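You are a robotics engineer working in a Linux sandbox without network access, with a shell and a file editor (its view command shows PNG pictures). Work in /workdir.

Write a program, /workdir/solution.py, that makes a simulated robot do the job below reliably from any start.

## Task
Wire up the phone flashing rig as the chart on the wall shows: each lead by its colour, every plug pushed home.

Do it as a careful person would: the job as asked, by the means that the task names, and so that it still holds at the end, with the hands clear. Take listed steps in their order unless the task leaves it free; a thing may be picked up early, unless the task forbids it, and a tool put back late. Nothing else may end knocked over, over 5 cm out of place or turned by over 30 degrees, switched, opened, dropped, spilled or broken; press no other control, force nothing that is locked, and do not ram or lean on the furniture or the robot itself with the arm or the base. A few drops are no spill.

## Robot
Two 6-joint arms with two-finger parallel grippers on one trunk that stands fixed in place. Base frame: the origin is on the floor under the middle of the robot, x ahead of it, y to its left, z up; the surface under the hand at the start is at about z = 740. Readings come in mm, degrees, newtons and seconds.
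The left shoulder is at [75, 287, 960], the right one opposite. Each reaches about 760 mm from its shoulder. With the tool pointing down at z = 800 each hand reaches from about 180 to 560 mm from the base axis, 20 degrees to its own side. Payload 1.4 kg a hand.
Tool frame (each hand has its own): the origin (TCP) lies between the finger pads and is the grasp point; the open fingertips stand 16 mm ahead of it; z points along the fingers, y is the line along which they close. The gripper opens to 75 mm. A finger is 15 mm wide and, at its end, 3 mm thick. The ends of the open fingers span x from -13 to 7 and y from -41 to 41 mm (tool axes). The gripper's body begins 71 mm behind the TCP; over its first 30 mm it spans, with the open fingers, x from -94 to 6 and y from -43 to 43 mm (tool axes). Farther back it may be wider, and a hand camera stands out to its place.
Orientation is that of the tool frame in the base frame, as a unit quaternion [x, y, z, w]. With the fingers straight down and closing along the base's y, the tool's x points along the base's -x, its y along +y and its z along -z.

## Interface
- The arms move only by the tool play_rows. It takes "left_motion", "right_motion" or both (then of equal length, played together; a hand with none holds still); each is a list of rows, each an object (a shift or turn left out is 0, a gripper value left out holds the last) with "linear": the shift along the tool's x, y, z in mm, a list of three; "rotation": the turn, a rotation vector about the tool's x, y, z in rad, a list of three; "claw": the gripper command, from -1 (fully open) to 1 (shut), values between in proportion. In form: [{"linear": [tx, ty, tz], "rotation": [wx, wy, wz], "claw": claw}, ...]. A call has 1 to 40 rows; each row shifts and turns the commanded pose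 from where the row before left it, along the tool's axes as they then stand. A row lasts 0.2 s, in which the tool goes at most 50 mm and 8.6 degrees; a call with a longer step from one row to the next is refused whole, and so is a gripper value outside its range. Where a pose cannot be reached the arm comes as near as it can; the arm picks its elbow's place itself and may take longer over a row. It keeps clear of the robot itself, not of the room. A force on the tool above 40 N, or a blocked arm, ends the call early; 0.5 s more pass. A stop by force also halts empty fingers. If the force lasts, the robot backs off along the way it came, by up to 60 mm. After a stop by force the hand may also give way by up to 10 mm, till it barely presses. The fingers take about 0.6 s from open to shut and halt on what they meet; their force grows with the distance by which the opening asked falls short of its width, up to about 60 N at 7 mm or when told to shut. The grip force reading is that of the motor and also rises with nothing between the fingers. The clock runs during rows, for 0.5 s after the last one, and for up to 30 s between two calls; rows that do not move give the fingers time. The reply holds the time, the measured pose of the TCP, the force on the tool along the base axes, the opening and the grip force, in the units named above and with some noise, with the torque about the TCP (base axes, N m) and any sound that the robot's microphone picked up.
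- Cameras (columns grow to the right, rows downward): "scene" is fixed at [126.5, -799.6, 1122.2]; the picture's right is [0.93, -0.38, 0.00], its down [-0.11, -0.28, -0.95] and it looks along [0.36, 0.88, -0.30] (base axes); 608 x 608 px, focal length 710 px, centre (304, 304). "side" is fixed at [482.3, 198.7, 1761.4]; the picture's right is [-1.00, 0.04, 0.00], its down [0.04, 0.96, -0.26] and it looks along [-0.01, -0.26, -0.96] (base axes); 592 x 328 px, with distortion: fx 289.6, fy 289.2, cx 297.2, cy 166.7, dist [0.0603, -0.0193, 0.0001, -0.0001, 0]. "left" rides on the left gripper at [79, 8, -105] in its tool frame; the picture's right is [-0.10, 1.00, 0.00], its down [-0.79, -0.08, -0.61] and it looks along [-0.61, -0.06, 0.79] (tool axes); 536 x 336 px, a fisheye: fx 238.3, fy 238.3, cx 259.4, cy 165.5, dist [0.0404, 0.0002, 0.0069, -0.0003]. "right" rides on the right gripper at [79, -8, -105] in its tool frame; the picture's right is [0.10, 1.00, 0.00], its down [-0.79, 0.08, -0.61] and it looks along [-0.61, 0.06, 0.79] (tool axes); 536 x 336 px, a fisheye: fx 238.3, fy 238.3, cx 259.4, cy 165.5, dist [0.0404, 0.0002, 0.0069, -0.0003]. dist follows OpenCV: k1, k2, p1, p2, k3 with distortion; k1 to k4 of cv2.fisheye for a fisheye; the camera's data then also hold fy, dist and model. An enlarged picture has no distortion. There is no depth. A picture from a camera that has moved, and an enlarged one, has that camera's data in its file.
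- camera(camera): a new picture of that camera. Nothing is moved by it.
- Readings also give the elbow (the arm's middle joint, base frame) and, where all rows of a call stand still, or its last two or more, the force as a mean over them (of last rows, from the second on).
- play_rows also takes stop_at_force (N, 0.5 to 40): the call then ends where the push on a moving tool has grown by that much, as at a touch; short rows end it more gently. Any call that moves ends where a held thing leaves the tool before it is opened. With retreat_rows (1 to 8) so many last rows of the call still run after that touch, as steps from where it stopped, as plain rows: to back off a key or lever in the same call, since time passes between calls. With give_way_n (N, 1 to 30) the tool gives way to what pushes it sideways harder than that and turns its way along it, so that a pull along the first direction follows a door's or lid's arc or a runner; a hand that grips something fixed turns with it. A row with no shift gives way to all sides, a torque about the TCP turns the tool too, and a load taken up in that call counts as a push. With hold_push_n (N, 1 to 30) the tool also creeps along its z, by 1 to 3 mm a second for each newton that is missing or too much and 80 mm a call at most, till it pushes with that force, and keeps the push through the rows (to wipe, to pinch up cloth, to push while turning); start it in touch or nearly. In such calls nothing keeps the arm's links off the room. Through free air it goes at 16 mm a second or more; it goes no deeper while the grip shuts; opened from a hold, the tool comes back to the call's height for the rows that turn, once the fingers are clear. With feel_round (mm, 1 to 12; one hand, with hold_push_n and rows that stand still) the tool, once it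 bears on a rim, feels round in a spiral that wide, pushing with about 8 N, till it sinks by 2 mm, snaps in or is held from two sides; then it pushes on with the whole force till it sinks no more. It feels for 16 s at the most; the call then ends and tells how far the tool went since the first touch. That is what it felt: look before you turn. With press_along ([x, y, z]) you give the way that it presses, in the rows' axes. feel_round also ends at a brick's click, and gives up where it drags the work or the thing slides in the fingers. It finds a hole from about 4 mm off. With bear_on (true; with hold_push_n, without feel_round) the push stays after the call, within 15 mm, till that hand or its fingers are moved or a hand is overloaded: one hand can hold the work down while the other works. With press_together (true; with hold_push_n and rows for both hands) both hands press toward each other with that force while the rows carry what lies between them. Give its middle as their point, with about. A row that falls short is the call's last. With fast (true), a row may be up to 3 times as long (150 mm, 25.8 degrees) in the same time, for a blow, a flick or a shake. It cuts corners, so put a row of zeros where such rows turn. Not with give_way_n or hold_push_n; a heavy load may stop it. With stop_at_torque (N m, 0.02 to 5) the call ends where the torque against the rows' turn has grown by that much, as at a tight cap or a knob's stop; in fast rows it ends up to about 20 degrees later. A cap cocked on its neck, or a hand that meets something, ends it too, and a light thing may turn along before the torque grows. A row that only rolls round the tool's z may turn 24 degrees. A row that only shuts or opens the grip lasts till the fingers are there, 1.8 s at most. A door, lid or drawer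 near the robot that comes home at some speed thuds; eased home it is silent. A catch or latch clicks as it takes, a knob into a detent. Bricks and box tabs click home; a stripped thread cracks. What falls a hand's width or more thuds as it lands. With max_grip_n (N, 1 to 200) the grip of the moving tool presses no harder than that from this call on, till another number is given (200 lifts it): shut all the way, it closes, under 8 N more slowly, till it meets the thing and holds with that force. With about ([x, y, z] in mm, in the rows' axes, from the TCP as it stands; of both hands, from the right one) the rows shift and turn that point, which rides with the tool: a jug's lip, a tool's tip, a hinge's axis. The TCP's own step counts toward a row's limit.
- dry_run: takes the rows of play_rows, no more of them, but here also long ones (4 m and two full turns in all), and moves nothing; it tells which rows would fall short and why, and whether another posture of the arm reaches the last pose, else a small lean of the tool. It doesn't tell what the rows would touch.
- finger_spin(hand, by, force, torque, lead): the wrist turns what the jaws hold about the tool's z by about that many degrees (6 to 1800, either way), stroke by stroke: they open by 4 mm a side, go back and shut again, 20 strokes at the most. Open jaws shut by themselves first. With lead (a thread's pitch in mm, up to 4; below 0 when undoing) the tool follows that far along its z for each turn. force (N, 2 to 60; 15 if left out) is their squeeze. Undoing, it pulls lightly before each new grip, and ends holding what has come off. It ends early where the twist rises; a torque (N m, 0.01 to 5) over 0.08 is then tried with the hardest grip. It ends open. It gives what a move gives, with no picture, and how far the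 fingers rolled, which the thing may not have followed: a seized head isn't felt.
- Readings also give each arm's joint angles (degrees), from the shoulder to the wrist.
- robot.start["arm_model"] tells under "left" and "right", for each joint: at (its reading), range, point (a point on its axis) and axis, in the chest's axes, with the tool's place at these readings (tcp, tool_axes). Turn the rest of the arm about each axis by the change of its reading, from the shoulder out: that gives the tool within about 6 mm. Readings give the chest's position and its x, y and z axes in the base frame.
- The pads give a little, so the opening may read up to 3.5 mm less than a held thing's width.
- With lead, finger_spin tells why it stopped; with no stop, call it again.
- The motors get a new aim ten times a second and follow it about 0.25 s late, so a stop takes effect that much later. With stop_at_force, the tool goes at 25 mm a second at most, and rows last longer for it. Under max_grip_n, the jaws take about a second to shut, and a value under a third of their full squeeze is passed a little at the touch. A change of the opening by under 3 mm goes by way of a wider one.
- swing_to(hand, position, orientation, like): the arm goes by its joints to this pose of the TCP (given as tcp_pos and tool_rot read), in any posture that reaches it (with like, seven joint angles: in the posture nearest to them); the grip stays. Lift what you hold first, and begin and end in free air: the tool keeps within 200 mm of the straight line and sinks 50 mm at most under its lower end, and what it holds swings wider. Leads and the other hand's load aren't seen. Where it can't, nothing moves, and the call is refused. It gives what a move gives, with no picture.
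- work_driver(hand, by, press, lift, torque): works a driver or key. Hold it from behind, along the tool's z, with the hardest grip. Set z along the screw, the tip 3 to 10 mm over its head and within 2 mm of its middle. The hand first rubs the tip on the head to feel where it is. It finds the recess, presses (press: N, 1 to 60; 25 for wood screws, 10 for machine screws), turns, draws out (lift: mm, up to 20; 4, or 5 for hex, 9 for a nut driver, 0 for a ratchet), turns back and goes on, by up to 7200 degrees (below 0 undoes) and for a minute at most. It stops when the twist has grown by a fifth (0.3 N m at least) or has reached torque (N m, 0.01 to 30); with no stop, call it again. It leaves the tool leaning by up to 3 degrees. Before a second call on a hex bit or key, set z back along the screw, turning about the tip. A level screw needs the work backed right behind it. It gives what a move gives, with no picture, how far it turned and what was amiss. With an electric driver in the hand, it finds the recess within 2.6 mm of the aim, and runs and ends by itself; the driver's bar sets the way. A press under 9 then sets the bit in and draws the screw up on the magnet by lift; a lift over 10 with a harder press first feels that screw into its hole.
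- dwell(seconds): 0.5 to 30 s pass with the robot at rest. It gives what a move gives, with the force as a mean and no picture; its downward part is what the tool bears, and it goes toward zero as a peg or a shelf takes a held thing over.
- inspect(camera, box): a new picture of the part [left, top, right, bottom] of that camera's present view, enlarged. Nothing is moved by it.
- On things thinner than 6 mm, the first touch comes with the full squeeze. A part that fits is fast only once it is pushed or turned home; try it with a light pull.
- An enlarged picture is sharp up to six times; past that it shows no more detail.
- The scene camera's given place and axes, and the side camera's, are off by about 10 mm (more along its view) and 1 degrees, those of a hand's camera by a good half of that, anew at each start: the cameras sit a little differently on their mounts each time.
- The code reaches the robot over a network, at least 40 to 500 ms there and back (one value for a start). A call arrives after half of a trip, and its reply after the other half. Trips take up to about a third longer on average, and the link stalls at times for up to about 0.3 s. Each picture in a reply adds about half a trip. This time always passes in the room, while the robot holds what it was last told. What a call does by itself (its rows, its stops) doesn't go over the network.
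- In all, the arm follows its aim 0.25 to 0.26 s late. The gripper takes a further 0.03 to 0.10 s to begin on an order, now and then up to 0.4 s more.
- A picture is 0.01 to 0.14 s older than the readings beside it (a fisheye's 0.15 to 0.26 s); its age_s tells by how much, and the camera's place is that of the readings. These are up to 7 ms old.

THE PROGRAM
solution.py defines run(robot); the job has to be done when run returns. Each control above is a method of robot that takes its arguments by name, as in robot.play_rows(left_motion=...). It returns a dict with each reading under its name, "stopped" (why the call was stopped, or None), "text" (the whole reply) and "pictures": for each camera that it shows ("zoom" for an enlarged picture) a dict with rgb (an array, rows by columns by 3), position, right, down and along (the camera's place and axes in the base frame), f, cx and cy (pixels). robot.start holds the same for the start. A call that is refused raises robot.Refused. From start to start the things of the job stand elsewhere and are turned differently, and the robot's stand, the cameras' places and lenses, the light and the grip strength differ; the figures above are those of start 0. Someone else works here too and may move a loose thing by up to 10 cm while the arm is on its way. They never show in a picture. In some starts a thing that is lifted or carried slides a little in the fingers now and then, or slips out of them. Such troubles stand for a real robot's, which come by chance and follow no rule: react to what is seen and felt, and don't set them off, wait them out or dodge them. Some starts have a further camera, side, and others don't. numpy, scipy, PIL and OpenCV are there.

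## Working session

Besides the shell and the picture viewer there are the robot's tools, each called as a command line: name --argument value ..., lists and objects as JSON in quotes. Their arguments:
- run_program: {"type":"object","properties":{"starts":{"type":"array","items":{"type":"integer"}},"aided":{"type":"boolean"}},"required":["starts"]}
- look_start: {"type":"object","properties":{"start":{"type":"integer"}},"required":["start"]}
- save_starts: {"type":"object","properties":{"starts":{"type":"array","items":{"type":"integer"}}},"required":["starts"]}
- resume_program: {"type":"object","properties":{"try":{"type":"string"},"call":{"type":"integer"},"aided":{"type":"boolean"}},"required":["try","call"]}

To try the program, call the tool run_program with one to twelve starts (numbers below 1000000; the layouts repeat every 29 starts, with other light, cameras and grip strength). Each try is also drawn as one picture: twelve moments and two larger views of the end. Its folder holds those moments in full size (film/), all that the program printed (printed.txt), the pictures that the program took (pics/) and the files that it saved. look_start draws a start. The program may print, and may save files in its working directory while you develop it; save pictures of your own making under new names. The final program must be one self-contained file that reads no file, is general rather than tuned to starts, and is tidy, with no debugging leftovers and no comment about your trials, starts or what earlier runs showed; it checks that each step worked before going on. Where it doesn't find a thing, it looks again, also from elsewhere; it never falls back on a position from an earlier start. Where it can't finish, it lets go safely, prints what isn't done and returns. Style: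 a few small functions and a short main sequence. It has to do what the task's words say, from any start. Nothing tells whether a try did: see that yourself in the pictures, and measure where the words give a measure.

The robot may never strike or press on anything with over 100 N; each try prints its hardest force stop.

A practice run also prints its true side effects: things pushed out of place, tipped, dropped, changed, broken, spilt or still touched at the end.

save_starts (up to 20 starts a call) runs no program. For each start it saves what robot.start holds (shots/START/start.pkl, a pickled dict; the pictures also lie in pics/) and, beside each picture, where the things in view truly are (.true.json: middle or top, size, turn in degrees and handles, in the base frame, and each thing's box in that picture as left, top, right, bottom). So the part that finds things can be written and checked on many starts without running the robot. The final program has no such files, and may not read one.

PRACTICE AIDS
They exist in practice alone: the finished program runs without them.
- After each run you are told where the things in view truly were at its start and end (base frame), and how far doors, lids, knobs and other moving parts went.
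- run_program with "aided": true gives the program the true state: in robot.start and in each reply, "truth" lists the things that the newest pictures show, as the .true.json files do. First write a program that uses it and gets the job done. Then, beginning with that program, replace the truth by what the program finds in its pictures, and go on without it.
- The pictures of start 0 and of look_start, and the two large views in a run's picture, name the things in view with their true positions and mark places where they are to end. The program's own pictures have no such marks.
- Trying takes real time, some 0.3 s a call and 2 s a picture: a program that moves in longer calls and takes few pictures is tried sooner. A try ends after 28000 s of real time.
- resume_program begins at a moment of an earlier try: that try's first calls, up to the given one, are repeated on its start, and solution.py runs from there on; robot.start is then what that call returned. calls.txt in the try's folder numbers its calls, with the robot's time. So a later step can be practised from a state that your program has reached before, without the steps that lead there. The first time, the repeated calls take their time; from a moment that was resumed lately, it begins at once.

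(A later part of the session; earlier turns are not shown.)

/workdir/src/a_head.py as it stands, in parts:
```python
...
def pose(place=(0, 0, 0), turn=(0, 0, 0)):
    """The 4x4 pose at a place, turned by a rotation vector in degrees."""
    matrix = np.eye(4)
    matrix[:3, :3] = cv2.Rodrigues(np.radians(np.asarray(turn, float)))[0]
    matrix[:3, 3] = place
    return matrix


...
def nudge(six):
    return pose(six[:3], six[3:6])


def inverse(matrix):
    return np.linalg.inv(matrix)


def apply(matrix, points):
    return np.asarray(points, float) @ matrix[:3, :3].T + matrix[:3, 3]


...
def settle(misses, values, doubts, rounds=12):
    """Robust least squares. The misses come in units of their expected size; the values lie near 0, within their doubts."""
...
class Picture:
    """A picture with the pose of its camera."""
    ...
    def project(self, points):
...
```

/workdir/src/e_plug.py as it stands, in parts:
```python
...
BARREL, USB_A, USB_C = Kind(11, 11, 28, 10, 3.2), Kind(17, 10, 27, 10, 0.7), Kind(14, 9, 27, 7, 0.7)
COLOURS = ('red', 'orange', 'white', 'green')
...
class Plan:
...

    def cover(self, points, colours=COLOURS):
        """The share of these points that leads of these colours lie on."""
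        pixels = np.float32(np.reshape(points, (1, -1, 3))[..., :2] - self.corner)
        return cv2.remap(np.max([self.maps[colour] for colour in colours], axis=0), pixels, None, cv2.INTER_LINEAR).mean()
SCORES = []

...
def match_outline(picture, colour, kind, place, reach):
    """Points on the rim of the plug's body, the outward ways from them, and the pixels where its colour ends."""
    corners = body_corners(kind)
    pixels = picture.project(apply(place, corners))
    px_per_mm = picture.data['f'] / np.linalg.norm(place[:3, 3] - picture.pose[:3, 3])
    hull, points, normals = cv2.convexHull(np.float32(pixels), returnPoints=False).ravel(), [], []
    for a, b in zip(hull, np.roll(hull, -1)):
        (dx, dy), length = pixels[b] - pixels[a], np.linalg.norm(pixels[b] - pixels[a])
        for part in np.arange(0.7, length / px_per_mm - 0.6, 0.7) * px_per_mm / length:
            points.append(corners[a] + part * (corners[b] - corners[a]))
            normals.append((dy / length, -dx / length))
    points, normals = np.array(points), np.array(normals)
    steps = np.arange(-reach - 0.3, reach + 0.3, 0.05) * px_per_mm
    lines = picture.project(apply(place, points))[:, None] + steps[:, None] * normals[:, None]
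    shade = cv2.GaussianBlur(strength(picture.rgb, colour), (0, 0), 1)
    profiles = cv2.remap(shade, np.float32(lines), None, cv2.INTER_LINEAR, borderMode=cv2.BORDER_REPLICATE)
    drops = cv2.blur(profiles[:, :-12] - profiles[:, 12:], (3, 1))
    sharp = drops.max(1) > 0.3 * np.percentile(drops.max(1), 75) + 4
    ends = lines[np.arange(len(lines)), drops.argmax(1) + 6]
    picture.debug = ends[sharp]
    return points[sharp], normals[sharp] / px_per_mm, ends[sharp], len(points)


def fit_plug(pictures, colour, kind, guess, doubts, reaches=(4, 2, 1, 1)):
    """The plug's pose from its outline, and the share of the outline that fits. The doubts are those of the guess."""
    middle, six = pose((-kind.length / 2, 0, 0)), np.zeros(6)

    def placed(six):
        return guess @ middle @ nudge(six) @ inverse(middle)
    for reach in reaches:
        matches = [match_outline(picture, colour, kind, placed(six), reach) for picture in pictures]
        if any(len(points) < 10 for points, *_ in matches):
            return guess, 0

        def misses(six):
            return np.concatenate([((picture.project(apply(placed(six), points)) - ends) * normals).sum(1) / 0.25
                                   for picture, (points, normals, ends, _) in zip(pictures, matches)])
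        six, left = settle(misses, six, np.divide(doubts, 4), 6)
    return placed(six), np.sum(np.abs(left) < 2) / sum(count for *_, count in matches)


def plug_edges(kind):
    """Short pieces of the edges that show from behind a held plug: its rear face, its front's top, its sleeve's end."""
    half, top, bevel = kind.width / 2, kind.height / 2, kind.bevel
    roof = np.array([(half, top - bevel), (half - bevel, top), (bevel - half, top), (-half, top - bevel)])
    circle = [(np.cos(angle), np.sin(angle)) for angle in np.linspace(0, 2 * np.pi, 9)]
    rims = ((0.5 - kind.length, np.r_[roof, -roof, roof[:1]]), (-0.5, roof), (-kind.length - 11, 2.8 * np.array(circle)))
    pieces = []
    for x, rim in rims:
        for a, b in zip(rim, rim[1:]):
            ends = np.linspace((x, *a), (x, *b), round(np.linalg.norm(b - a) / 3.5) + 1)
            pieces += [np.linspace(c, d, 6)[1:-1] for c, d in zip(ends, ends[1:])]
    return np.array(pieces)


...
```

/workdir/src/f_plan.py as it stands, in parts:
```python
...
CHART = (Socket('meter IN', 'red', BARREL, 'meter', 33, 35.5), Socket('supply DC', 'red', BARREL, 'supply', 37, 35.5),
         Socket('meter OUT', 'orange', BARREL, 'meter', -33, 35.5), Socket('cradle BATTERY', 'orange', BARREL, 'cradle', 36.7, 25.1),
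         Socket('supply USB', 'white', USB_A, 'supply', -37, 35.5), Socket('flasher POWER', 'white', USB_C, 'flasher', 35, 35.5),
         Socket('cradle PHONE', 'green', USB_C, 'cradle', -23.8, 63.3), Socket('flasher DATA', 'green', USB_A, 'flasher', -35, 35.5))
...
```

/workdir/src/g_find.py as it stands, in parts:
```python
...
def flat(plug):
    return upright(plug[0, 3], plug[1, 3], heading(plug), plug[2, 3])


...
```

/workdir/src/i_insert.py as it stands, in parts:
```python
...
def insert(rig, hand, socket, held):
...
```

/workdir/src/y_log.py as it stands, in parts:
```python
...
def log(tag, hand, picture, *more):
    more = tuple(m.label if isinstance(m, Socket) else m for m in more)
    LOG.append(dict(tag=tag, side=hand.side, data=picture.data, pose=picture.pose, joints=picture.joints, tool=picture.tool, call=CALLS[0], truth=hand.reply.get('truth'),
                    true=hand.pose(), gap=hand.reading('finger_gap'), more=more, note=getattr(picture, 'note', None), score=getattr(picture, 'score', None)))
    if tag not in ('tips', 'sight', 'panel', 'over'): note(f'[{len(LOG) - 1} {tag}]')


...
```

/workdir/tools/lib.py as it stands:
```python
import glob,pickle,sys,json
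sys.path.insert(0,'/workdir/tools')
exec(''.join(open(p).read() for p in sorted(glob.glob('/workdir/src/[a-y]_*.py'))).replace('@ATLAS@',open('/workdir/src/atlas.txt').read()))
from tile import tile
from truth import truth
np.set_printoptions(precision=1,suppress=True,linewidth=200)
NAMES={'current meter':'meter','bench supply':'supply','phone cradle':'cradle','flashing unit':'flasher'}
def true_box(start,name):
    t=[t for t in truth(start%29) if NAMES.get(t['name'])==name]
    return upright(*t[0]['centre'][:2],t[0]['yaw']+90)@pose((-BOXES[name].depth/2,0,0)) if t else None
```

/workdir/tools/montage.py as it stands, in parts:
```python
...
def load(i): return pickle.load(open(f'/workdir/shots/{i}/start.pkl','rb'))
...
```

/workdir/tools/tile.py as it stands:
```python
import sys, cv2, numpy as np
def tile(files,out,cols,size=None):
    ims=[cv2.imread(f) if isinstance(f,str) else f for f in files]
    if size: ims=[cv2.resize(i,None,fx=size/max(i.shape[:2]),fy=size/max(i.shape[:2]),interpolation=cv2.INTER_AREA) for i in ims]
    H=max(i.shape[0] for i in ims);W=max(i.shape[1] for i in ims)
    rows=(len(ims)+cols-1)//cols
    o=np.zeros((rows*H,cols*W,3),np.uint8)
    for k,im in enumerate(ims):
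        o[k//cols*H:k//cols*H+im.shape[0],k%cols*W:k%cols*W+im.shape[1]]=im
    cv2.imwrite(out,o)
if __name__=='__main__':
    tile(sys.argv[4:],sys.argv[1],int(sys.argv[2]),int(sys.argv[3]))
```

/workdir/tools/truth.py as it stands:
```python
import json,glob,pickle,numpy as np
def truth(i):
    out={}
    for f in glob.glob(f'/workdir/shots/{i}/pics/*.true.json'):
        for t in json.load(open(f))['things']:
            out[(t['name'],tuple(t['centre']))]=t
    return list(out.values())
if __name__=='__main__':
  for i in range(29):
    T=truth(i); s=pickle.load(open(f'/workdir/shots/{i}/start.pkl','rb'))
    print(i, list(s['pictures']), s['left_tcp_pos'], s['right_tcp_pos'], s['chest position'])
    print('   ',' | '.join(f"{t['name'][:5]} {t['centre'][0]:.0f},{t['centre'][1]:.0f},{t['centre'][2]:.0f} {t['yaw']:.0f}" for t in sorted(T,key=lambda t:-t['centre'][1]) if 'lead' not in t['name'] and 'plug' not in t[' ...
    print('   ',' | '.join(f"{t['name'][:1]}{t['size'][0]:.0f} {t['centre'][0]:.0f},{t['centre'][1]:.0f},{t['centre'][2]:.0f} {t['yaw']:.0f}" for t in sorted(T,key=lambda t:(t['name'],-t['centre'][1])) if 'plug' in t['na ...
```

View /workdir/view/p.png

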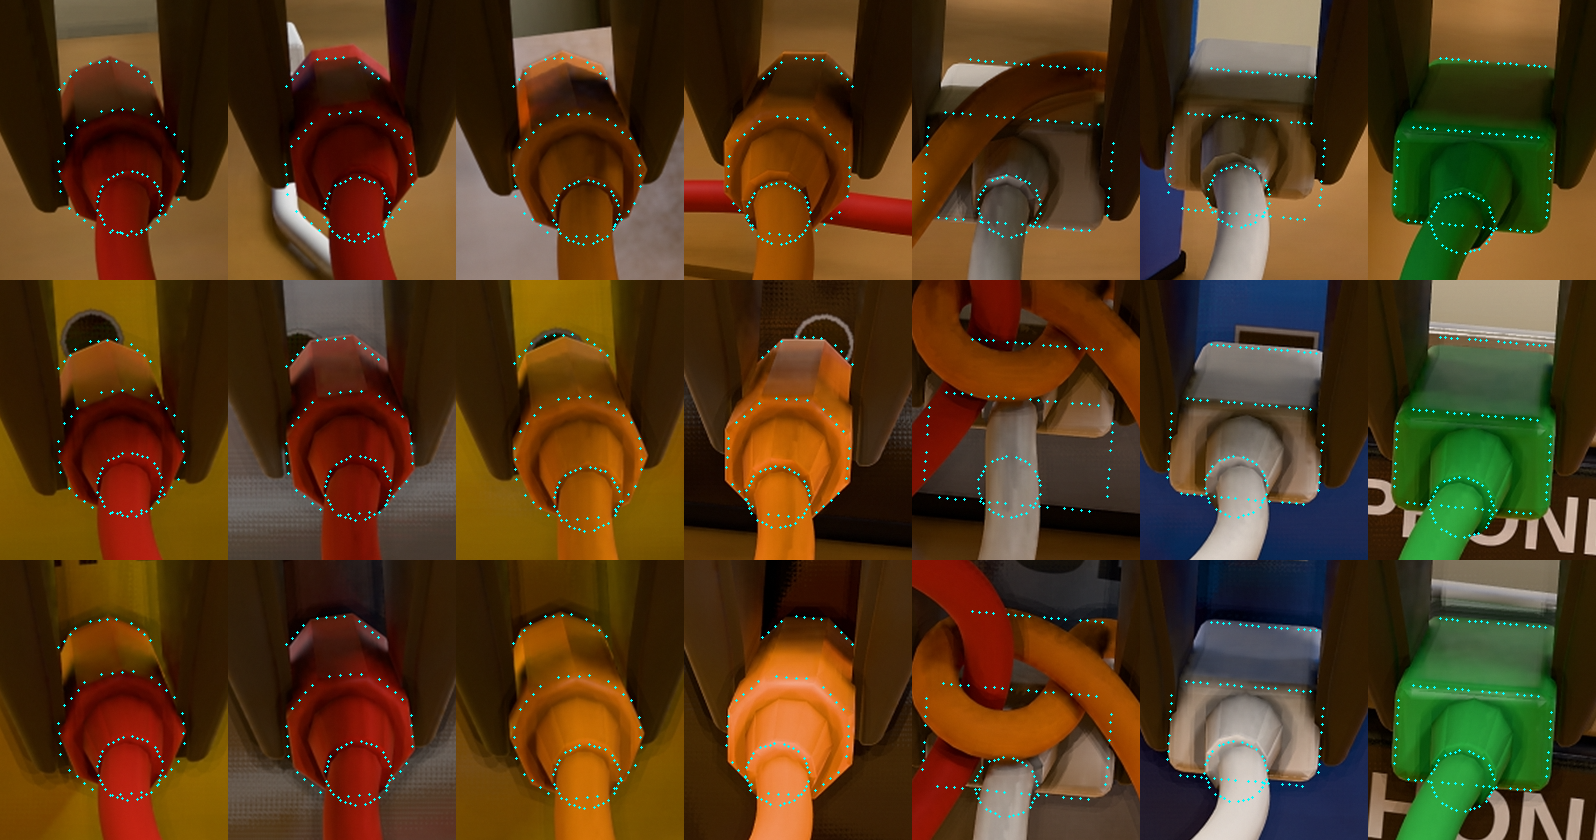

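```bash
cd /workdir && python3 - <<'E'
s=open('src/e_plug.py').read()
a=s.index("def fit_plug");b=s.index("def plug_edges")
s=s[:a]+'''def fit_plug(pictures, colour, kind, guess, doubts, reaches=(4, 2, 1, 1)):
    """The plug's pose from its outline, and the share of the outline that fits. The doubts are those of the guess."""
    middle, values = pose((-kind.length / 2, 0, 0)), np.zeros(6 + 2 * len(pictures))

    def placed(values):
        return guess @ middle @ nudge(values) @ inverse(middle)

    def misses(values):  # shade and gloss widen or narrow each picture's outline a little, sideways and lengthways
        return np.concatenate([
            ((picture.project(apply(placed(values), points)) - ends) * normals).sum(1) + (normals ** 2 @ swell) / (normals ** 2).sum(1)
            for picture, (points, normals, ends, _), swell in zip(pictures, matches, values[6:].reshape(-1, 2))]) / 0.25
    for reach in reaches:
        matches = [match_outline(picture, colour, kind, placed(values), reach) for picture in pictures]
        if any(len(points) < 10 for points, *_ in matches):
            return guess, 0
        values, left = settle(misses, values, np.r_[doubts, [SWELL] * 2 * len(pictures)] / 4, 6)
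    pictures[0].swell = values[6:]
    return placed(values), np.sum(np.abs(left) < 2) / sum(count for *_, count in matches)
SWELL = 0.5

'''+s[b:]
open('src/e_plug.py','w').write(s)
E
cat > /tmp/t3.py <<'E'
import sys,time; sys.path.insert(0,'/workdir/tools')
import lib
from lib import *
L=pickle.load(open(f'/workdir/runs/014_start20/log.pkl','rb'))['log'];SK={s.label:s for s in CHART}
P=lambda e:Picture(e['data'],e['pose']);ims=[[],[]]
for i,x in zip((36,48,61,74,86,98,110),(1,-3,-4,-7.5,0,1,-4.5)):
    s=SK[L[i]['more'][0]];p=L[i+1]['more'][1];hi,lo=P(L[i]),P(L[i+1]);out=[]
    tip=apply(L[i+2]['true'],(6,0,16))
    for sw in (.01,.5,2):
        lib.SWELL=sw
        g,q=fit_plug([hi,lo],s.colour,s.kind,flat(p),(20,6,20,4,4,4))
        out.append(f"{apply(inverse(flat(p)),apply(g,(-14,0,0)))[[0,2]]+(14,0)} {q:.2f}")
    print(s.label.ljust(15),x,round(tip[2]+s.kind.height/2-p[2,3],1),*out,hi.swell)
    for k,pic in enumerate((hi,lo)):
        im=pic.rgb[...,::-1].copy()
        for x,y in pic.debug: cv2.circle(im,(int(x),int(y)),1,(255,255,0),-1)
        x,y=np.int32(pic.project(apply(g,(-14,0,0))))
        ims[k].append(im[y-120:y+120,x-114:x+114][::-1,::-1])
tile(sum(ims,[]),'/workdir/view/p.png',7)
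E
python3 /tmp/t3.py
```

```text
meter IN        1 -1.0 [-0.3  0.4] 0.72 [-2.   1.4] 0.83 [-2.2  1.6] 0.84 [-0.3 -0.1 -0.4 -0.2]
supply DC       -3 2.9 [ 0.9 -1.2] 0.45 [-1.   0.1] 0.45 [-4.9  2.8] 0.46 [-0.5 -0.  -0.4  0.7]
meter OUT       -4 1.7 [-7.3  4.3] 0.49 [-10.8   6.1] 0.53 [-9.1  5.3] 0.61 [-0.2 -0.1 -0.8  0.8]
cradle BATTERY  -7.5 2.7 [-0.4 -1. ] 0.55 [-10.1   5.3] 0.62 [-10.2   5.4] 0.63 [-0.7 -0.1 -0.5  0.2]
supply USB      0 -1.8 [-0.2  0.1] 0.47 [-0.1  0. ] 0.46 [-0.3  0.2] 0.50 [ 0.  -0.2 -0.8 -0.1]
flasher POWER   1 -0.8 [-0.  -0.4] 0.71 [-1.   0.6] 0.73 [-0.9  0.6] 0.77 [-0.5 -0.5 -0.2 -0.3]
cradle PHONE    -4.5 3.1 [-2.5  0.8] 0.69 [-11.8   7.1] 0.73 [-12.    7.2] 0.79 [-0.7 -0.3 -0.5 -0.3]
```

View /workdir/view/p.png

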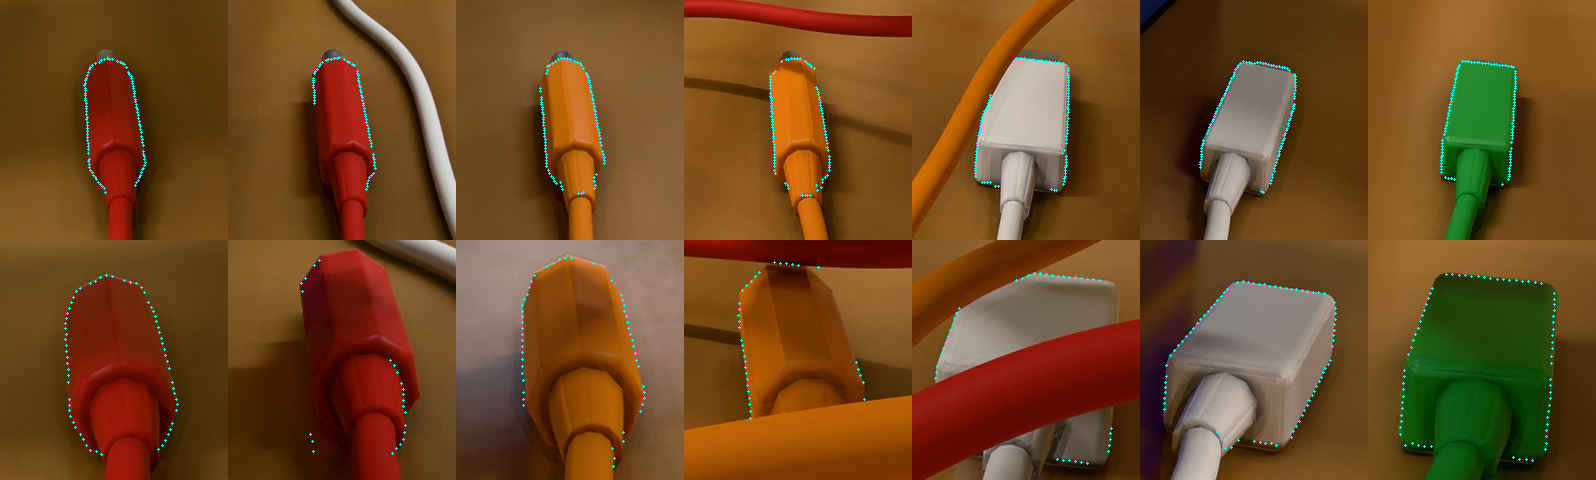

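```bash
cd /workdir && python3 - <<'E'
s=open('src/e_plug.py').read()
a=s.index("def fit_plug");b=s.index("def plug_edges")
s=s[:a]+'''def fit_plug(pictures, colour, kind, guess, doubts, reaches=(4, 2, 1, 1), slack=0.01):
    """The plug's pose from its outline, and the share of the outline that fits. The doubts are those of the guess.
    Shade and gloss may widen or narrow each outline a little, and each picture may be off by its slack."""
    middle, values = pose((-kind.length / 2, 0, 0)), np.zeros(6 + 4 * len(pictures))

    def placed(values):
        return guess @ middle @ nudge(values) @ inverse(middle)

    def misses(values):
        return np.concatenate([
            (((picture.project(apply(placed(values), points)) - ends) / px_per_mm + own[:2] + own[2:] * normals) * normals).sum(1)
            for picture, (points, normals, ends, px_per_mm, _), own in zip(pictures, matches, values[6:].reshape(-1, 4))]) / 0.25
    for reach in reaches:
        matches = [match_outline(picture, colour, kind, placed(values), reach) for picture in pictures]
        if any(len(points) < 10 for points, *_ in matches):
            return guess, 0
        values, left = settle(misses, values, np.r_[doubts, [slack, slack, 0.3, 0.3] * len(pictures)] / 4, 5)
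    return placed(values), np.sum(np.abs(left) < 2) / sum(count for *_, count in matches)


'''+s[b:]
s=s.replace("return points[sharp], normals[sharp] / px_per_mm, ends[sharp], len(points)","return points[sharp], normals[sharp], ends[sharp], px_per_mm, len(points)")
s=s.replace('''    def cover(self, points, colours=COLOURS):
        """The share of these points that leads of these colours lie on."""
        pixels = np.float32(np.reshape(points, (1, -1, 3))[..., :2] - self.corner)
        return cv2.remap(np.max([self.maps[colour] for colour in colours], axis=0), pixels, None, cv2.INTER_LINEAR).mean()
''','''    def read(self, shade, points):
        return cv2.remap(shade, np.float32(points[None, :, :2] - self.corner), None, cv2.INTER_LINEAR)[0]

    def clutter(self, colour, place, near, far, half):
        """The area in mm2 that the other leads cover of a strip along a place's x."""
        points = apply(place, list(product(np.arange(near, far), np.arange(-half, half), [0])))
        return sum(np.sum(self.read(self.maps[other], points) > 0.5) for other in COLOURS if other != colour)

    def follow(self, colour, place, steps):
        """Poses along a lead, every 10 mm backward from this one, as far as it shows."""
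        for _ in range(steps):
            turns = [place @ pose(turn=(0, 0, turn)) for turn in range(-24, 25, 4)]
            scores = [self.read(self.maps[colour], apply(turn, [(-x, y, 0) for x in range(4, 18) for y in (-1, 0, 1)])).mean()
                      for turn in turns]
            if max(scores) < 0.4:
                return
            place = turns[np.argmax(scores)] @ pose((-10, 0, 0))
            yield place
''')
open('src/e_plug.py','w').write(s)
E
cat > /tmp/t3.py <<'E'
import sys,time; sys.path.insert(0,'/workdir/tools')
import lib
from lib import *
D=pickle.load(open(f'/workdir/runs/014_start20/log.pkl','rb'));L=D['log'];SK={s.label:s for s in CHART}
P=lambda e:Picture(e['data'],e['pose']);ims=[[],[]]
for i,x in zip((36,48,61,74,86,98,110),(1,-3,-4,-7.5,0,1,-4.5)):
    s=SK[L[i]['more'][0]];p=L[i+1]['more'][1];hi,lo=P(L[i]),P(L[i+1]);out=[];ex=L[i]['more'][1]
    tip=apply(L[i+2]['true'],(6,0,16));t0=time.time()
    for sl in (.2,.6,1.5):
        g,q=fit_plug([hi,lo],s.colour,s.kind,ex,(2.5,8,6,3,3,4),(8,4,2,1),sl)
        out.append(f"{apply(inverse(flat(p)),apply(g,(-14,0,0)))[[0,2]]+(14,0)} {q:.2f}")
    print(s.label.ljust(15),x,round(tip[2]+s.kind.height/2-p[2,3],1),*out,round(time.time()-t0,1))
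for e in L:
    if e['tag']=='examine':
        s=SK[e['more'][0]];print(s.label,[round(float(fit_plug([P(e)],s.colour,k,flat(e['more'][1]),(4,4,2,2,2,8))[1]),2) for k in ((BARREL,) if s.kind==BARREL else (USB_A,USB_C))],end='; ')
E
python3 /tmp/t3.py
```

```text
meter IN        1 -1.0 [-0.6  0.6] 0.83 [0.  0.3] 0.86 [ 0.6 -0.1] 0.86 0.8
supply DC       -3 2.9 [-2.6  1.1] 0.44 [-4.4  2.8] 0.62 [-3.5  2.5] 0.65 0.7
meter OUT       -4 1.7 [-6.6  3.3] 0.56 [-7.1  3.9] 0.66 [-6.1  3.2] 0.68 0.8
cradle BATTERY  -7.5 2.7 [-6.2  2. ] 0.58 [-5.4  1.1] 0.56 [-5.5  0.8] 0.57 0.8
supply USB      0 -1.8 [ 0.6 -0.4] 0.50 [ 0.9 -0.6] 0.53 [ 1.1 -0.8] 0.53 0.8
flasher POWER   1 -0.8 [-0.8  0.4] 0.71 [-0.3 -0. ] 0.76 [ 0.4 -0.8] 0.74 0.8
cradle PHONE    -4.5 3.1 [-7.6 -4. ] 0.39 [-5.5  2.8] 0.72 [-7.5 -3.8] 0.41 0.5
meter IN [0.89]; meter IN [0.86]; meter IN [0.92]; supply DC [0.93]; meter OUT [0.93]; cradle BATTERY [0.73]; supply USB [0.94, 0.63]; flasher POWER [0.59, 0.88]; cradle PHONE [0.5, 0.82]; flasher DATA [0.81, 0.92]; 
```

```bash
cd /workdir && wc -l src/*.py && cat src/a_head.py src/b_hand.py
```

```text
  102 src/a_head.py
  120 src/b_hand.py
  101 src/c_face.py
  108 src/d_calib.py
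  177 src/e_plug.py
   83 src/f_plan.py
   52 src/g_find.py
   45 src/h_take.py
   43 src/i_insert.py
   57 src/y_log.py
  888 total
"""Wire up the phone flashing rig: calibrate on the boxes, then fetch each plug and push it home by sight and feel."""
import base64
import lzma
from collections import namedtuple
from itertools import product

import cv2
import numpy as np
from scipy.spatial.transform import Rotation

TABLE = 740.0
CLEAR = 890.0  # a tool at this height passes over the boxes
Box = namedtuple('Box', 'width depth height ink')
BOXES = {'meter': Box(120, 120, 95, -1), 'supply': Box(140, 140, 110, -1),
         'cradle': Box(130, 140, 72, 1), 'flasher': Box(130, 120, 85, 1)}

# The print on the four front panels, 2 px a mm: 0 bare, 1 ink, 2 glass or trim.
PANELS = dict(zip(BOXES, np.frombuffer(lzma.decompress(base64.b64decode('''
@ATLAS@
''')), np.uint8).reshape(4, 184, 280)))


class Trouble(Exception):
    """A step did not work out."""


# ---------------------------------------------------------------- geometry

def pose(place=(0, 0, 0), turn=(0, 0, 0)):
    """The 4x4 pose at a place, turned by a rotation vector in degrees."""
    matrix = np.eye(4)
    matrix[:3, :3] = cv2.Rodrigues(np.radians(np.asarray(turn, float)))[0]
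    matrix[:3, 3] = place
    return matrix


def twist(matrix):
    """A pose as six numbers: its place and its rotation vector in degrees."""
    return np.r_[matrix[:3, 3], Rotation.from_matrix(matrix[:3, :3]).as_rotvec(degrees=True)]


def nudge(six):
    return pose(six[:3], six[3:6])


def inverse(matrix):
    return np.linalg.inv(matrix)


def apply(matrix, points):
    return np.asarray(points, float) @ matrix[:3, :3].T + matrix[:3, 3]


def shifted(matrix, by):
    return pose(by) @ matrix


def heading(matrix):
    return np.degrees(np.arctan2(matrix[1, 0], matrix[0, 0]))


def upright(x, y, yaw, z=TABLE):
    return pose((x, y, z), (0, 0, yaw))


def aimed(place, yaw, tilt, lean=0):
    """The tool pointing down, tilted forward along the heading yaw and leaning to the side."""
    return pose(place, (0, 0, yaw)) @ pose(turn=(lean, 0, 0)) @ pose(turn=(0, 180 - tilt, 0))


def settle(misses, values, doubts, rounds=12):
    """Robust least squares. The misses come in units of their expected size; the values lie near 0, within their doubts."""
    values, prior = np.array(values, float), np.diag(1 / np.asarray(doubts, float))
    for turn in range(rounds):
        miss = misses(values)
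        slopes = np.transpose([(misses(values + step) - miss) / 1e-3 for step in np.eye(len(values)) * 1e-3])
        scale = max(1.5, 2 * np.median(np.abs(miss)) * (turn < rounds / 2))
        weights = 1 / np.sqrt(1 + (miss / scale) ** 2)
        values -= np.linalg.lstsq(np.r_[slopes * weights[:, None], prior], np.r_[miss * weights, prior @ values], rcond=None)[0]
    return values, misses(values)


class Picture:
    """A picture with the pose of its camera."""

    def __init__(self, data, place):
        self.data, self.rgb, self.pose = data, data['rgb'], place

    def project(self, points):
        local, data = apply(inverse(self.pose), points), self.data
        if data.get('model') == 'fisheye':
            radius = np.hypot(local[..., 0], local[..., 1]) + 1e-9
            angle = np.arctan2(radius, local[..., 2])
            scale = angle * np.polyval([*data['dist'][::-1], 1], angle ** 2) / radius
        else:
            scale = 1 / np.maximum(local[..., 2], 1)
        return local[..., :2] * scale[..., None] * data['f'] + (data['cx'], data['cy'])

    def sample(self, points):
        """The colours seen at a grid of points in space."""
        return cv2.remap(self.rgb, self.project(points).astype(np.float32), None, cv2.INTER_LINEAR)


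# ---------------------------------------------------------------- the arms

class Hand:
    """One arm with its camera. Its poses are the readings corrected by the calibration."""
    JOINTS = [0, 1, 3, 4, 5, 6]

    def __init__(self, robot, side):
        self.robot, self.side, self.reply = robot, side, robot.start
        self.sign = 1 if side == 'left' else -1
        model, chest = robot.start['arm_model'][side], np.array(robot.start['chest position'])
        self.zero, self.limits, self.axes, self.pivots = (
            np.array(model[key], float)[self.JOINTS] for key in ('at', 'range', 'axis', 'point'))
        self.pivots += chest
        self.axes /= np.linalg.norm(self.axes, axis=1)[:, None]
        self.flange = pose(chest + model['tcp'], Rotation.from_matrix(np.transpose(model['tool_axes'])).as_rotvec(True))
        data = robot.start['pictures'][side]
        self.lens = data
        self.nominal_mount = inverse(self.read_pose()) @ self.given_camera(data)
        self.mount, self.offsets = self.nominal_mount, np.zeros(6)

    def reading(self, name):
        return self.reply[f'{self.side}_{name}']

    def joints(self):
        return np.array(self.reading('joint angles'))[self.JOINTS]

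    def read_pose(self):
        return pose(self.reading('tcp_pos'), Rotation.from_quat(self.reading('tool_rot')).as_rotvec(True))

    @staticmethod
    def given_camera(data):
        axes = np.transpose([data['right'], data['down'], data['along']])
        return pose(data['position'], Rotation.from_matrix(axes).as_rotvec(True))

    def forward(self, joints):
        """The tool's pose at these joint angles, and how it moves per degree of each."""
        chain, lines = np.eye(4), []
        for axis, pivot, angle in zip(self.axes, self.pivots, joints - self.zero):
            lines.append((chain[:3, :3] @ axis, apply(chain, pivot)))
            turn = pose(turn=axis * angle)
            turn[:3, 3] = pivot - turn[:3, :3] @ pivot
            chain = chain @ turn
        tool = chain @ self.flange
        axes, pivots = np.transpose(lines, (1, 0, 2))
        return tool, np.c_[np.radians(np.cross(axes, tool[:3, 3] - pivots)), axes].T

    def solve(self, goal):
        """The joint readings that bring the tool to the goal, and the degrees left to the nearest joint limit."""
        joints = np.array([0, 30, 90, 40, 90, 0.0])
        for _ in range(40):
            tool, jacobian = self.forward(joints + self.offsets)
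            error = np.r_[goal[:3, 3] - tool[:3, 3], twist(goal @ inverse(tool))[3:]]
            if np.abs(error).max() < 0.01:
                return joints, min((joints - self.limits[:, 0]).min(), (self.limits[:, 1] - joints).min())
            step = np.linalg.lstsq(jacobian, error, rcond=None)[0]
            joints = joints + step * min(1, 20 / np.abs(step).max())
        return joints, -90

    def correction(self, joints, offsets):
        return self.forward(joints + offsets)[0] @ inverse(self.forward(joints)[0])

    def pose(self):
        return self.correction(self.joints(), self.offsets) @ self.read_pose()

    def play(self, rows, **options):
        self.reply = self.robot.play_rows(**{f'{self.side}_motion': rows}, **options)
        return self.reply['stopped']

    def rows_to(self, goal, step):
        start = self.read_pose()
        end = inverse(self.correction(self.solve(goal)[0], self.offsets)) @ goal
        shift, turn = np.split(twist(inverse(start) @ end), 2)
        count = int(np.clip(np.ceil(max(np.linalg.norm(shift) / step, np.linalg.norm(turn) / 7)), 1, 38))
        return [{'linear': (shift @ pose(turn=turn * i / count)[:3, :3] / count).tolist(),
                 'rotation': np.radians(turn / count).tolist()} for i in range(count)]

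    def move(self, goal, within=10.0, step=30.0, tries=5):
        """Go straight to the goal, and take up what the soft joints leave over."""
        for _ in range(tries):
            if self.play(self.rows_to(goal, step) + [{}]):
                raise Trouble(f"the {self.side} hand was stopped: {self.reply['stopped']}")
            miss = twist(inverse(goal) @ self.pose())
            if max(np.linalg.norm(miss[:3]), np.linalg.norm(miss[3:])) < within:
                return

    def travel(self, goal, within=10.0):
        """Go to the goal by way of a height that clears the boxes."""
        for place in (self.pose(), goal):
            if place[2, 3] < CLEAR - 15:
                self.move(shifted(place, (0, 0, CLEAR - place[2, 3])), tries=1)
        self.move(goal, within)

    def margin(self, *goals):
        """The degrees by which the joints stay within their limits, and short of a stretched elbow, at these goals."""
        return min(min(margin, joints[2] - 20) for joints, margin in map(self.solve, goals))

    def grip(self, gap):
        self.play([{'claw': float(1 - gap / 37.5)}, {}])
        return self.reading('finger_gap')

    def picture(self, data):
        picture = Picture(data, self.pose() @ self.mount)
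        picture.joints, picture.tool = self.joints(), self.read_pose()
        return picture

    def look(self):
        return self.picture(self.robot.camera(camera=self.side)['pictures'][self.side])

    def zoom(self, points):
        """An enlarged picture that takes in these points."""
        pixels = self.picture(self.lens).project(points)
        size = np.array(self.lens['rgb'].shape[1::-1])
        half = np.clip(np.ptp(pixels, axis=0).max() / 2, 40, size.min() / 2 - 1)
        middle = np.clip((pixels.min(0) + pixels.max(0)) / 2, half, size - half)
        return self.picture(self.enlarge(np.r_[middle - half, middle + half]))

    def enlarge(self, box):
        return self.robot.inspect(camera=self.side, box=[int(edge) for edge in box])['pictures']['zoom']
```

```bash
cd /workdir && cat src/c_face.py src/d_calib.py
```

```text
# ---------------------------------------------------------------- seeing the boxes
# A box's frame lies at the foot of its front panel, in the middle: x into the box, y to the left, z up.
PANEL_MIDDLE = np.array([0, 0, 55])


def panel_grid(scale, side=0, rim=0):
    """The points of a panel's picture at so many px a mm, with margins in mm."""
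    y, z = np.meshgrid(70 + side - (np.arange(round((140 + 2 * side) * scale)) + 0.5) / scale,
                       110 + rim - (np.arange(round((92 + 2 * rim) * scale)) + 0.5) / scale)
    return np.dstack([0 * y, y, z])


def detail(grey, scale):
    grey = grey.astype(np.float32)
    return cv2.GaussianBlur(grey, (0, 0), max(0.6, 0.25 * scale)) - cv2.GaussianBlur(grey, (0, 0), 2.5 * scale)


def seen_print(picture, place, grid, scale):
    return detail(np.log(picture.sample(apply(place, grid))[..., :2].mean(2) + 25), scale)


def known_print(name, scale):
    ink = np.float32([0, 1, 0.6])[PANELS[name]] * BOXES[name].ink
    return detail(cv2.resize(ink, None, fx=scale / 2, fy=scale / 2,
                             interpolation=cv2.INTER_AREA if scale < 2 else cv2.INTER_LINEAR), scale)


def search_panel(picture, name, guess, side, rim, variants):
    """Slide a panel's print over the picture, on planes near the guess; gives the best match and its pose."""
    rows, columns = np.nonzero(PANELS[name])
    top, left = rows.min() // 2, columns.min() // 2
    template = known_print(name, 1)[top:rows.max() // 2 + 1, left:columns.max() // 2 + 1]
    grid, best = panel_grid(1, side, rim), (0, guess)
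    sight = apply(guess, PANEL_MIDDLE) - picture.pose[:3, 3]
    for farther, roll, yaw in variants:
        place = shifted(guess, sight * farther / sight[0]) @ pose(PANEL_MIDDLE, (roll, 0, yaw)) @ pose(-PANEL_MIDDLE)
        scores = cv2.matchTemplate(seen_print(picture, place, grid, 1), template, cv2.TM_CCOEFF_NORMED)
        _, score, _, (column, row) = cv2.minMaxLoc(scores[top:top + 2 * rim + 1, left:left + 2 * side + 1])
        if score > best[0]:
            best = score, place @ pose((0, side - column, rim - row))
    return best


def patch_corners(name, template):
    """Where the print has 12 mm squares with edges both ways."""
    strength = cv2.cornerMinEigenVal(template, 40)
    trim = cv2.dilate(np.uint8(PANELS[name] == 2), np.ones((25, 25), np.uint8))
    return [(row - 24, column - 24) for row in range(24, 345, 16) for column in range(24, 537, 24)
            if strength[row, column] > 0.08 * strength.max() and not trim[row // 2, column // 2]]


def match_patches(picture, place, template, corners, reach):
    """Points of the print, and the pixels at which the picture shows them."""
    seen, pairs = seen_print(picture, place, panel_grid(4, reach, reach), 4), []
    for row, column in corners:
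        scores = cv2.matchTemplate(seen[row:row + 48 + 8 * reach, column:column + 48 + 8 * reach],
                                   template[row:row + 48, column:column + 48], cv2.TM_CCOEFF_NORMED)
        _, score, _, (x, y) = cv2.minMaxLoc(scores)
        if score > 0.7 and 0 < min(x, y) and max(x, y) < 8 * reach:
            fine = [(a - c) / (2 * (a - 2 * b + c) - 1e-9) for a, b, c in (scores[y, x - 1:x + 2], scores[y - 1:y + 2, x])]
            point = np.array([0, 64 - column / 4, 104 - row / 4])
            pairs.append((point, point + (0, reach - (x + fine[0]) / 4, reach - (y + fine[1]) / 4)))
    points, found = np.reshape(pairs, (-1, 2, 3)).transpose(1, 0, 2)
    return points, picture.project(apply(place, found))


def fit_panel(picture, name, guess, doubt, reaches=(4, 2, 1)):
    """The box's pose from its print, or None. The guess's turn is trusted to within doubt degrees."""
    template, place = known_print(name, 4), guess
    corners = patch_corners(name, template)
    px_per_mm = picture.data['f'] / np.linalg.norm(guess[:3, 3] - picture.pose[:3, 3])
    for reach in reaches:
        points, pixels = match_patches(picture, place, template, corners, reach)
        if len(points) < 8:
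            return None

        def misses(six):
            return (picture.project(apply(guess @ nudge(six), points)) - pixels).ravel() / (0.15 * px_per_mm)
        six, left = settle(misses, twist(inverse(guess) @ place), [100] * 3 + [doubt] * 3)
        place = guess @ nudge(six)
    good = np.hypot(*left.reshape(-1, 2).T) < 2
    picture.note = (int(good.sum()), len(points), len(corners))
    return place if good.sum() >= max(8, 0.6 * len(points)) and np.ptp(points[good, 1]) > 20 else None


def find_panel(picture, name, guess, spread):
    """A rough pose of a box that stands within about spread mm of the guess, or None."""
    depths = [x for x in range(-72, 73, 12) if abs(x) <= spread]
    score, place = search_panel(picture, name, guess, spread + 10, 45, product(depths, (-4, 0, 4), (-12, 0, 12)))
    for size in (1, 0.5):
        steps = [(-size * step, 0, size * step) for step in (7, 2, 6)]
        score, place = search_panel(picture, name, place, 10, 10, product(*steps))
    picture.score = score
    return place if score > 0.45 else None


def panel_outline(name, place, margin):
    half, top = BOXES[name].width / 2 + margin, BOXES[name].height + margin
    return apply(place, [(0, y, z) for y in (-half, half) for z in (15 - margin, top)])


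# ---------------------------------------------------------------- calibration
FINGERTIPS = np.array([[3.5, -41.4, 16.0], [3.5, 41.4, 16.0]])
Sighting = namedtuple('Sighting', 'hand joints slack name box')


def rest(hand):
    hand.travel(aimed((370, 400 * hand.sign, 960), 20 * hand.sign, 50))


def see_fingertips(hand):
    """Where the open fingertips show in the hand's camera, against two stretches of wall: x/z and y/z of each."""
    greys = []
    for yaw, tilt in ((15, 60), (30, 70)):
        hand.move(aimed((380, 400 * hand.sign, 980), yaw * hand.sign, tilt))
        picture = hand.picture(hand.enlarge((160, 70, 360, 270)))
        log('tips', hand, picture)
        greys.append(cv2.GaussianBlur(picture.rgb.max(2), (0, 0), 1))
    grey = np.max(greys, axis=0)
    _, labels, stats, _ = cv2.connectedComponentsWithStats(np.uint8(grey < 0.55 * np.percentile(grey, 70)))
    fingers = np.isin(labels, [i for i in np.unique(labels[-1]) if i and stats[i, cv2.CC_STAT_AREA] > 3000])
    tops = np.where(fingers.any(0), fingers.argmax(0), len(grey))
    tips = []
    for columns in np.array_split(np.arange(len(tops)), 2):
        top = tops[columns].min()
        tips.append((columns[tops[columns] <= top + 2].mean(), top))
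    return (np.array(tips) - (picture.data['cx'], picture.data['cy'])) / picture.data['f']


def sight_box(hand, name, guess, spread):
    """Look closely at a box's panel; gives its pose, or None."""
    picture = hand.zoom(panel_outline(name, guess, spread / 2 + 10))
    rough = find_panel(picture, name, guess, spread)
    place = None if rough is None else fit_panel(picture, name, rough, 15)
    log('sight', hand, picture, name, place)
    return place


def view_of(box, yaw=0, tilt=50, lean=0):
    """A pose from which the panel shows just below the fingertips."""
    return box @ aimed(PANEL_MIDDLE, yaw, tilt, lean) @ pose((-9, 0, -120))


def level(place):
    return upright(place[0, 3], place[1, 3], heading(place))


def calibrate(hands, sightings, boxes):
    """Fit the joints' offsets, the cameras' mounts and the boxes' places to all that was seen."""
    names, middle = sorted({s.name for s in sightings}), pose(PANEL_MIDDLE)

    def misses(values):
        places = {name: upright(*three) for name, three in zip(names, values[24:].reshape(-1, 3))}
        parts = []
        for hand, own in zip(hands, values[:24].reshape(2, 12)):
            mount = hand.nominal_mount @ nudge(own)
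            tips = apply(inverse(mount), FINGERTIPS)
            parts.append((tips[:, :2] / tips[:, 2:] - hand.tips).ravel() / 0.002)
            for s in (s for s in sightings if s.hand is hand):
                seen = hand.forward(s.joints + own[6:])[0] @ s.slack @ mount @ s.box
                parts.append(twist(inverse(places[s.name] @ middle) @ seen @ middle) / (2.5, 3, 2, 0.5, 0.7, 0.5))
        return np.concatenate(parts)
    start = [(*twist(inverse(hand.nominal_mount) @ hand.mount), *hand.offsets) for hand in hands]
    start += [(*boxes[name][:2, 3], heading(boxes[name])) for name in names]
    doubts = [9, 9, 9, 0.8, 0.8, 0.8, 1, 1.2, 1.2, 5, 3, 3] * 2 + [1e4] * 3 * len(names)
    values, left = settle(misses, np.concatenate(start), doubts, 4)
    for hand, own in zip(hands, values[:24].reshape(2, 12)):
        hand.mount, hand.offsets = hand.nominal_mount @ nudge(own), own[6:]
    boxes.update({name: upright(*three) for name, three in zip(names, values[24:].reshape(-1, 3))})


def search_boxes(hand, names):
    """Rough poses of these boxes, from wide pictures."""
    found = {}
    for y in (130, 30, 230):
        hand.move(aimed((380, y * hand.sign, 900), 0, 50))
        picture = hand.look()
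        for name in set(names) - set(found):
            place = find_panel(picture, name, upright(500, 255 - 170 * list(BOXES).index(name), 0), 180)
            if place is not None:
                found[name] = level(place)
        if len(found) == len(names):
            return found
    raise Trouble(f'the {" and the ".join(set(names) - set(found))} could not be found')


def survey(hands):
    """Find the four boxes, and calibrate both arms on them."""
    views = ((1, 0, 50, 0, 0), (0, 0, 50, 0, 0), (0, 30, 45, 15, 0), (0, -25, 38, -15, 0), (0, 0, 45, 0, 90),
             (1, -30, 55, 10, 0), (1, 25, 45, -15, 0), (2, -15, 45, 0, 0), (1, -10, 35, 0, 70))
    boxes, sightings = {}, []
    for hand in hands:
        hand.tips = see_fingertips(hand)
    calibrate(hands, sightings, boxes)
    for hand in hands:
        names = list(BOXES)[::hand.sign][:3]
        boxes.update(search_boxes(hand, [name for name in names if name not in boxes]))
        for index, yaw, tilt, lean, back in views:
            name = names[index]
            hand.move(view_of(boxes[name], yaw * hand.sign, tilt, lean * hand.sign) @ pose((0, 0, -back)))
            place = sight_box(hand, name, boxes[name], 36)
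            if place is not None:
                slack = inverse(hand.forward(hand.joints())[0]) @ hand.read_pose()
                sightings.append(Sighting(hand, hand.joints(), slack, name, inverse(hand.pose() @ hand.mount) @ place))
                calibrate(hands, sightings, boxes)
        rest(hand)
    return boxes
```

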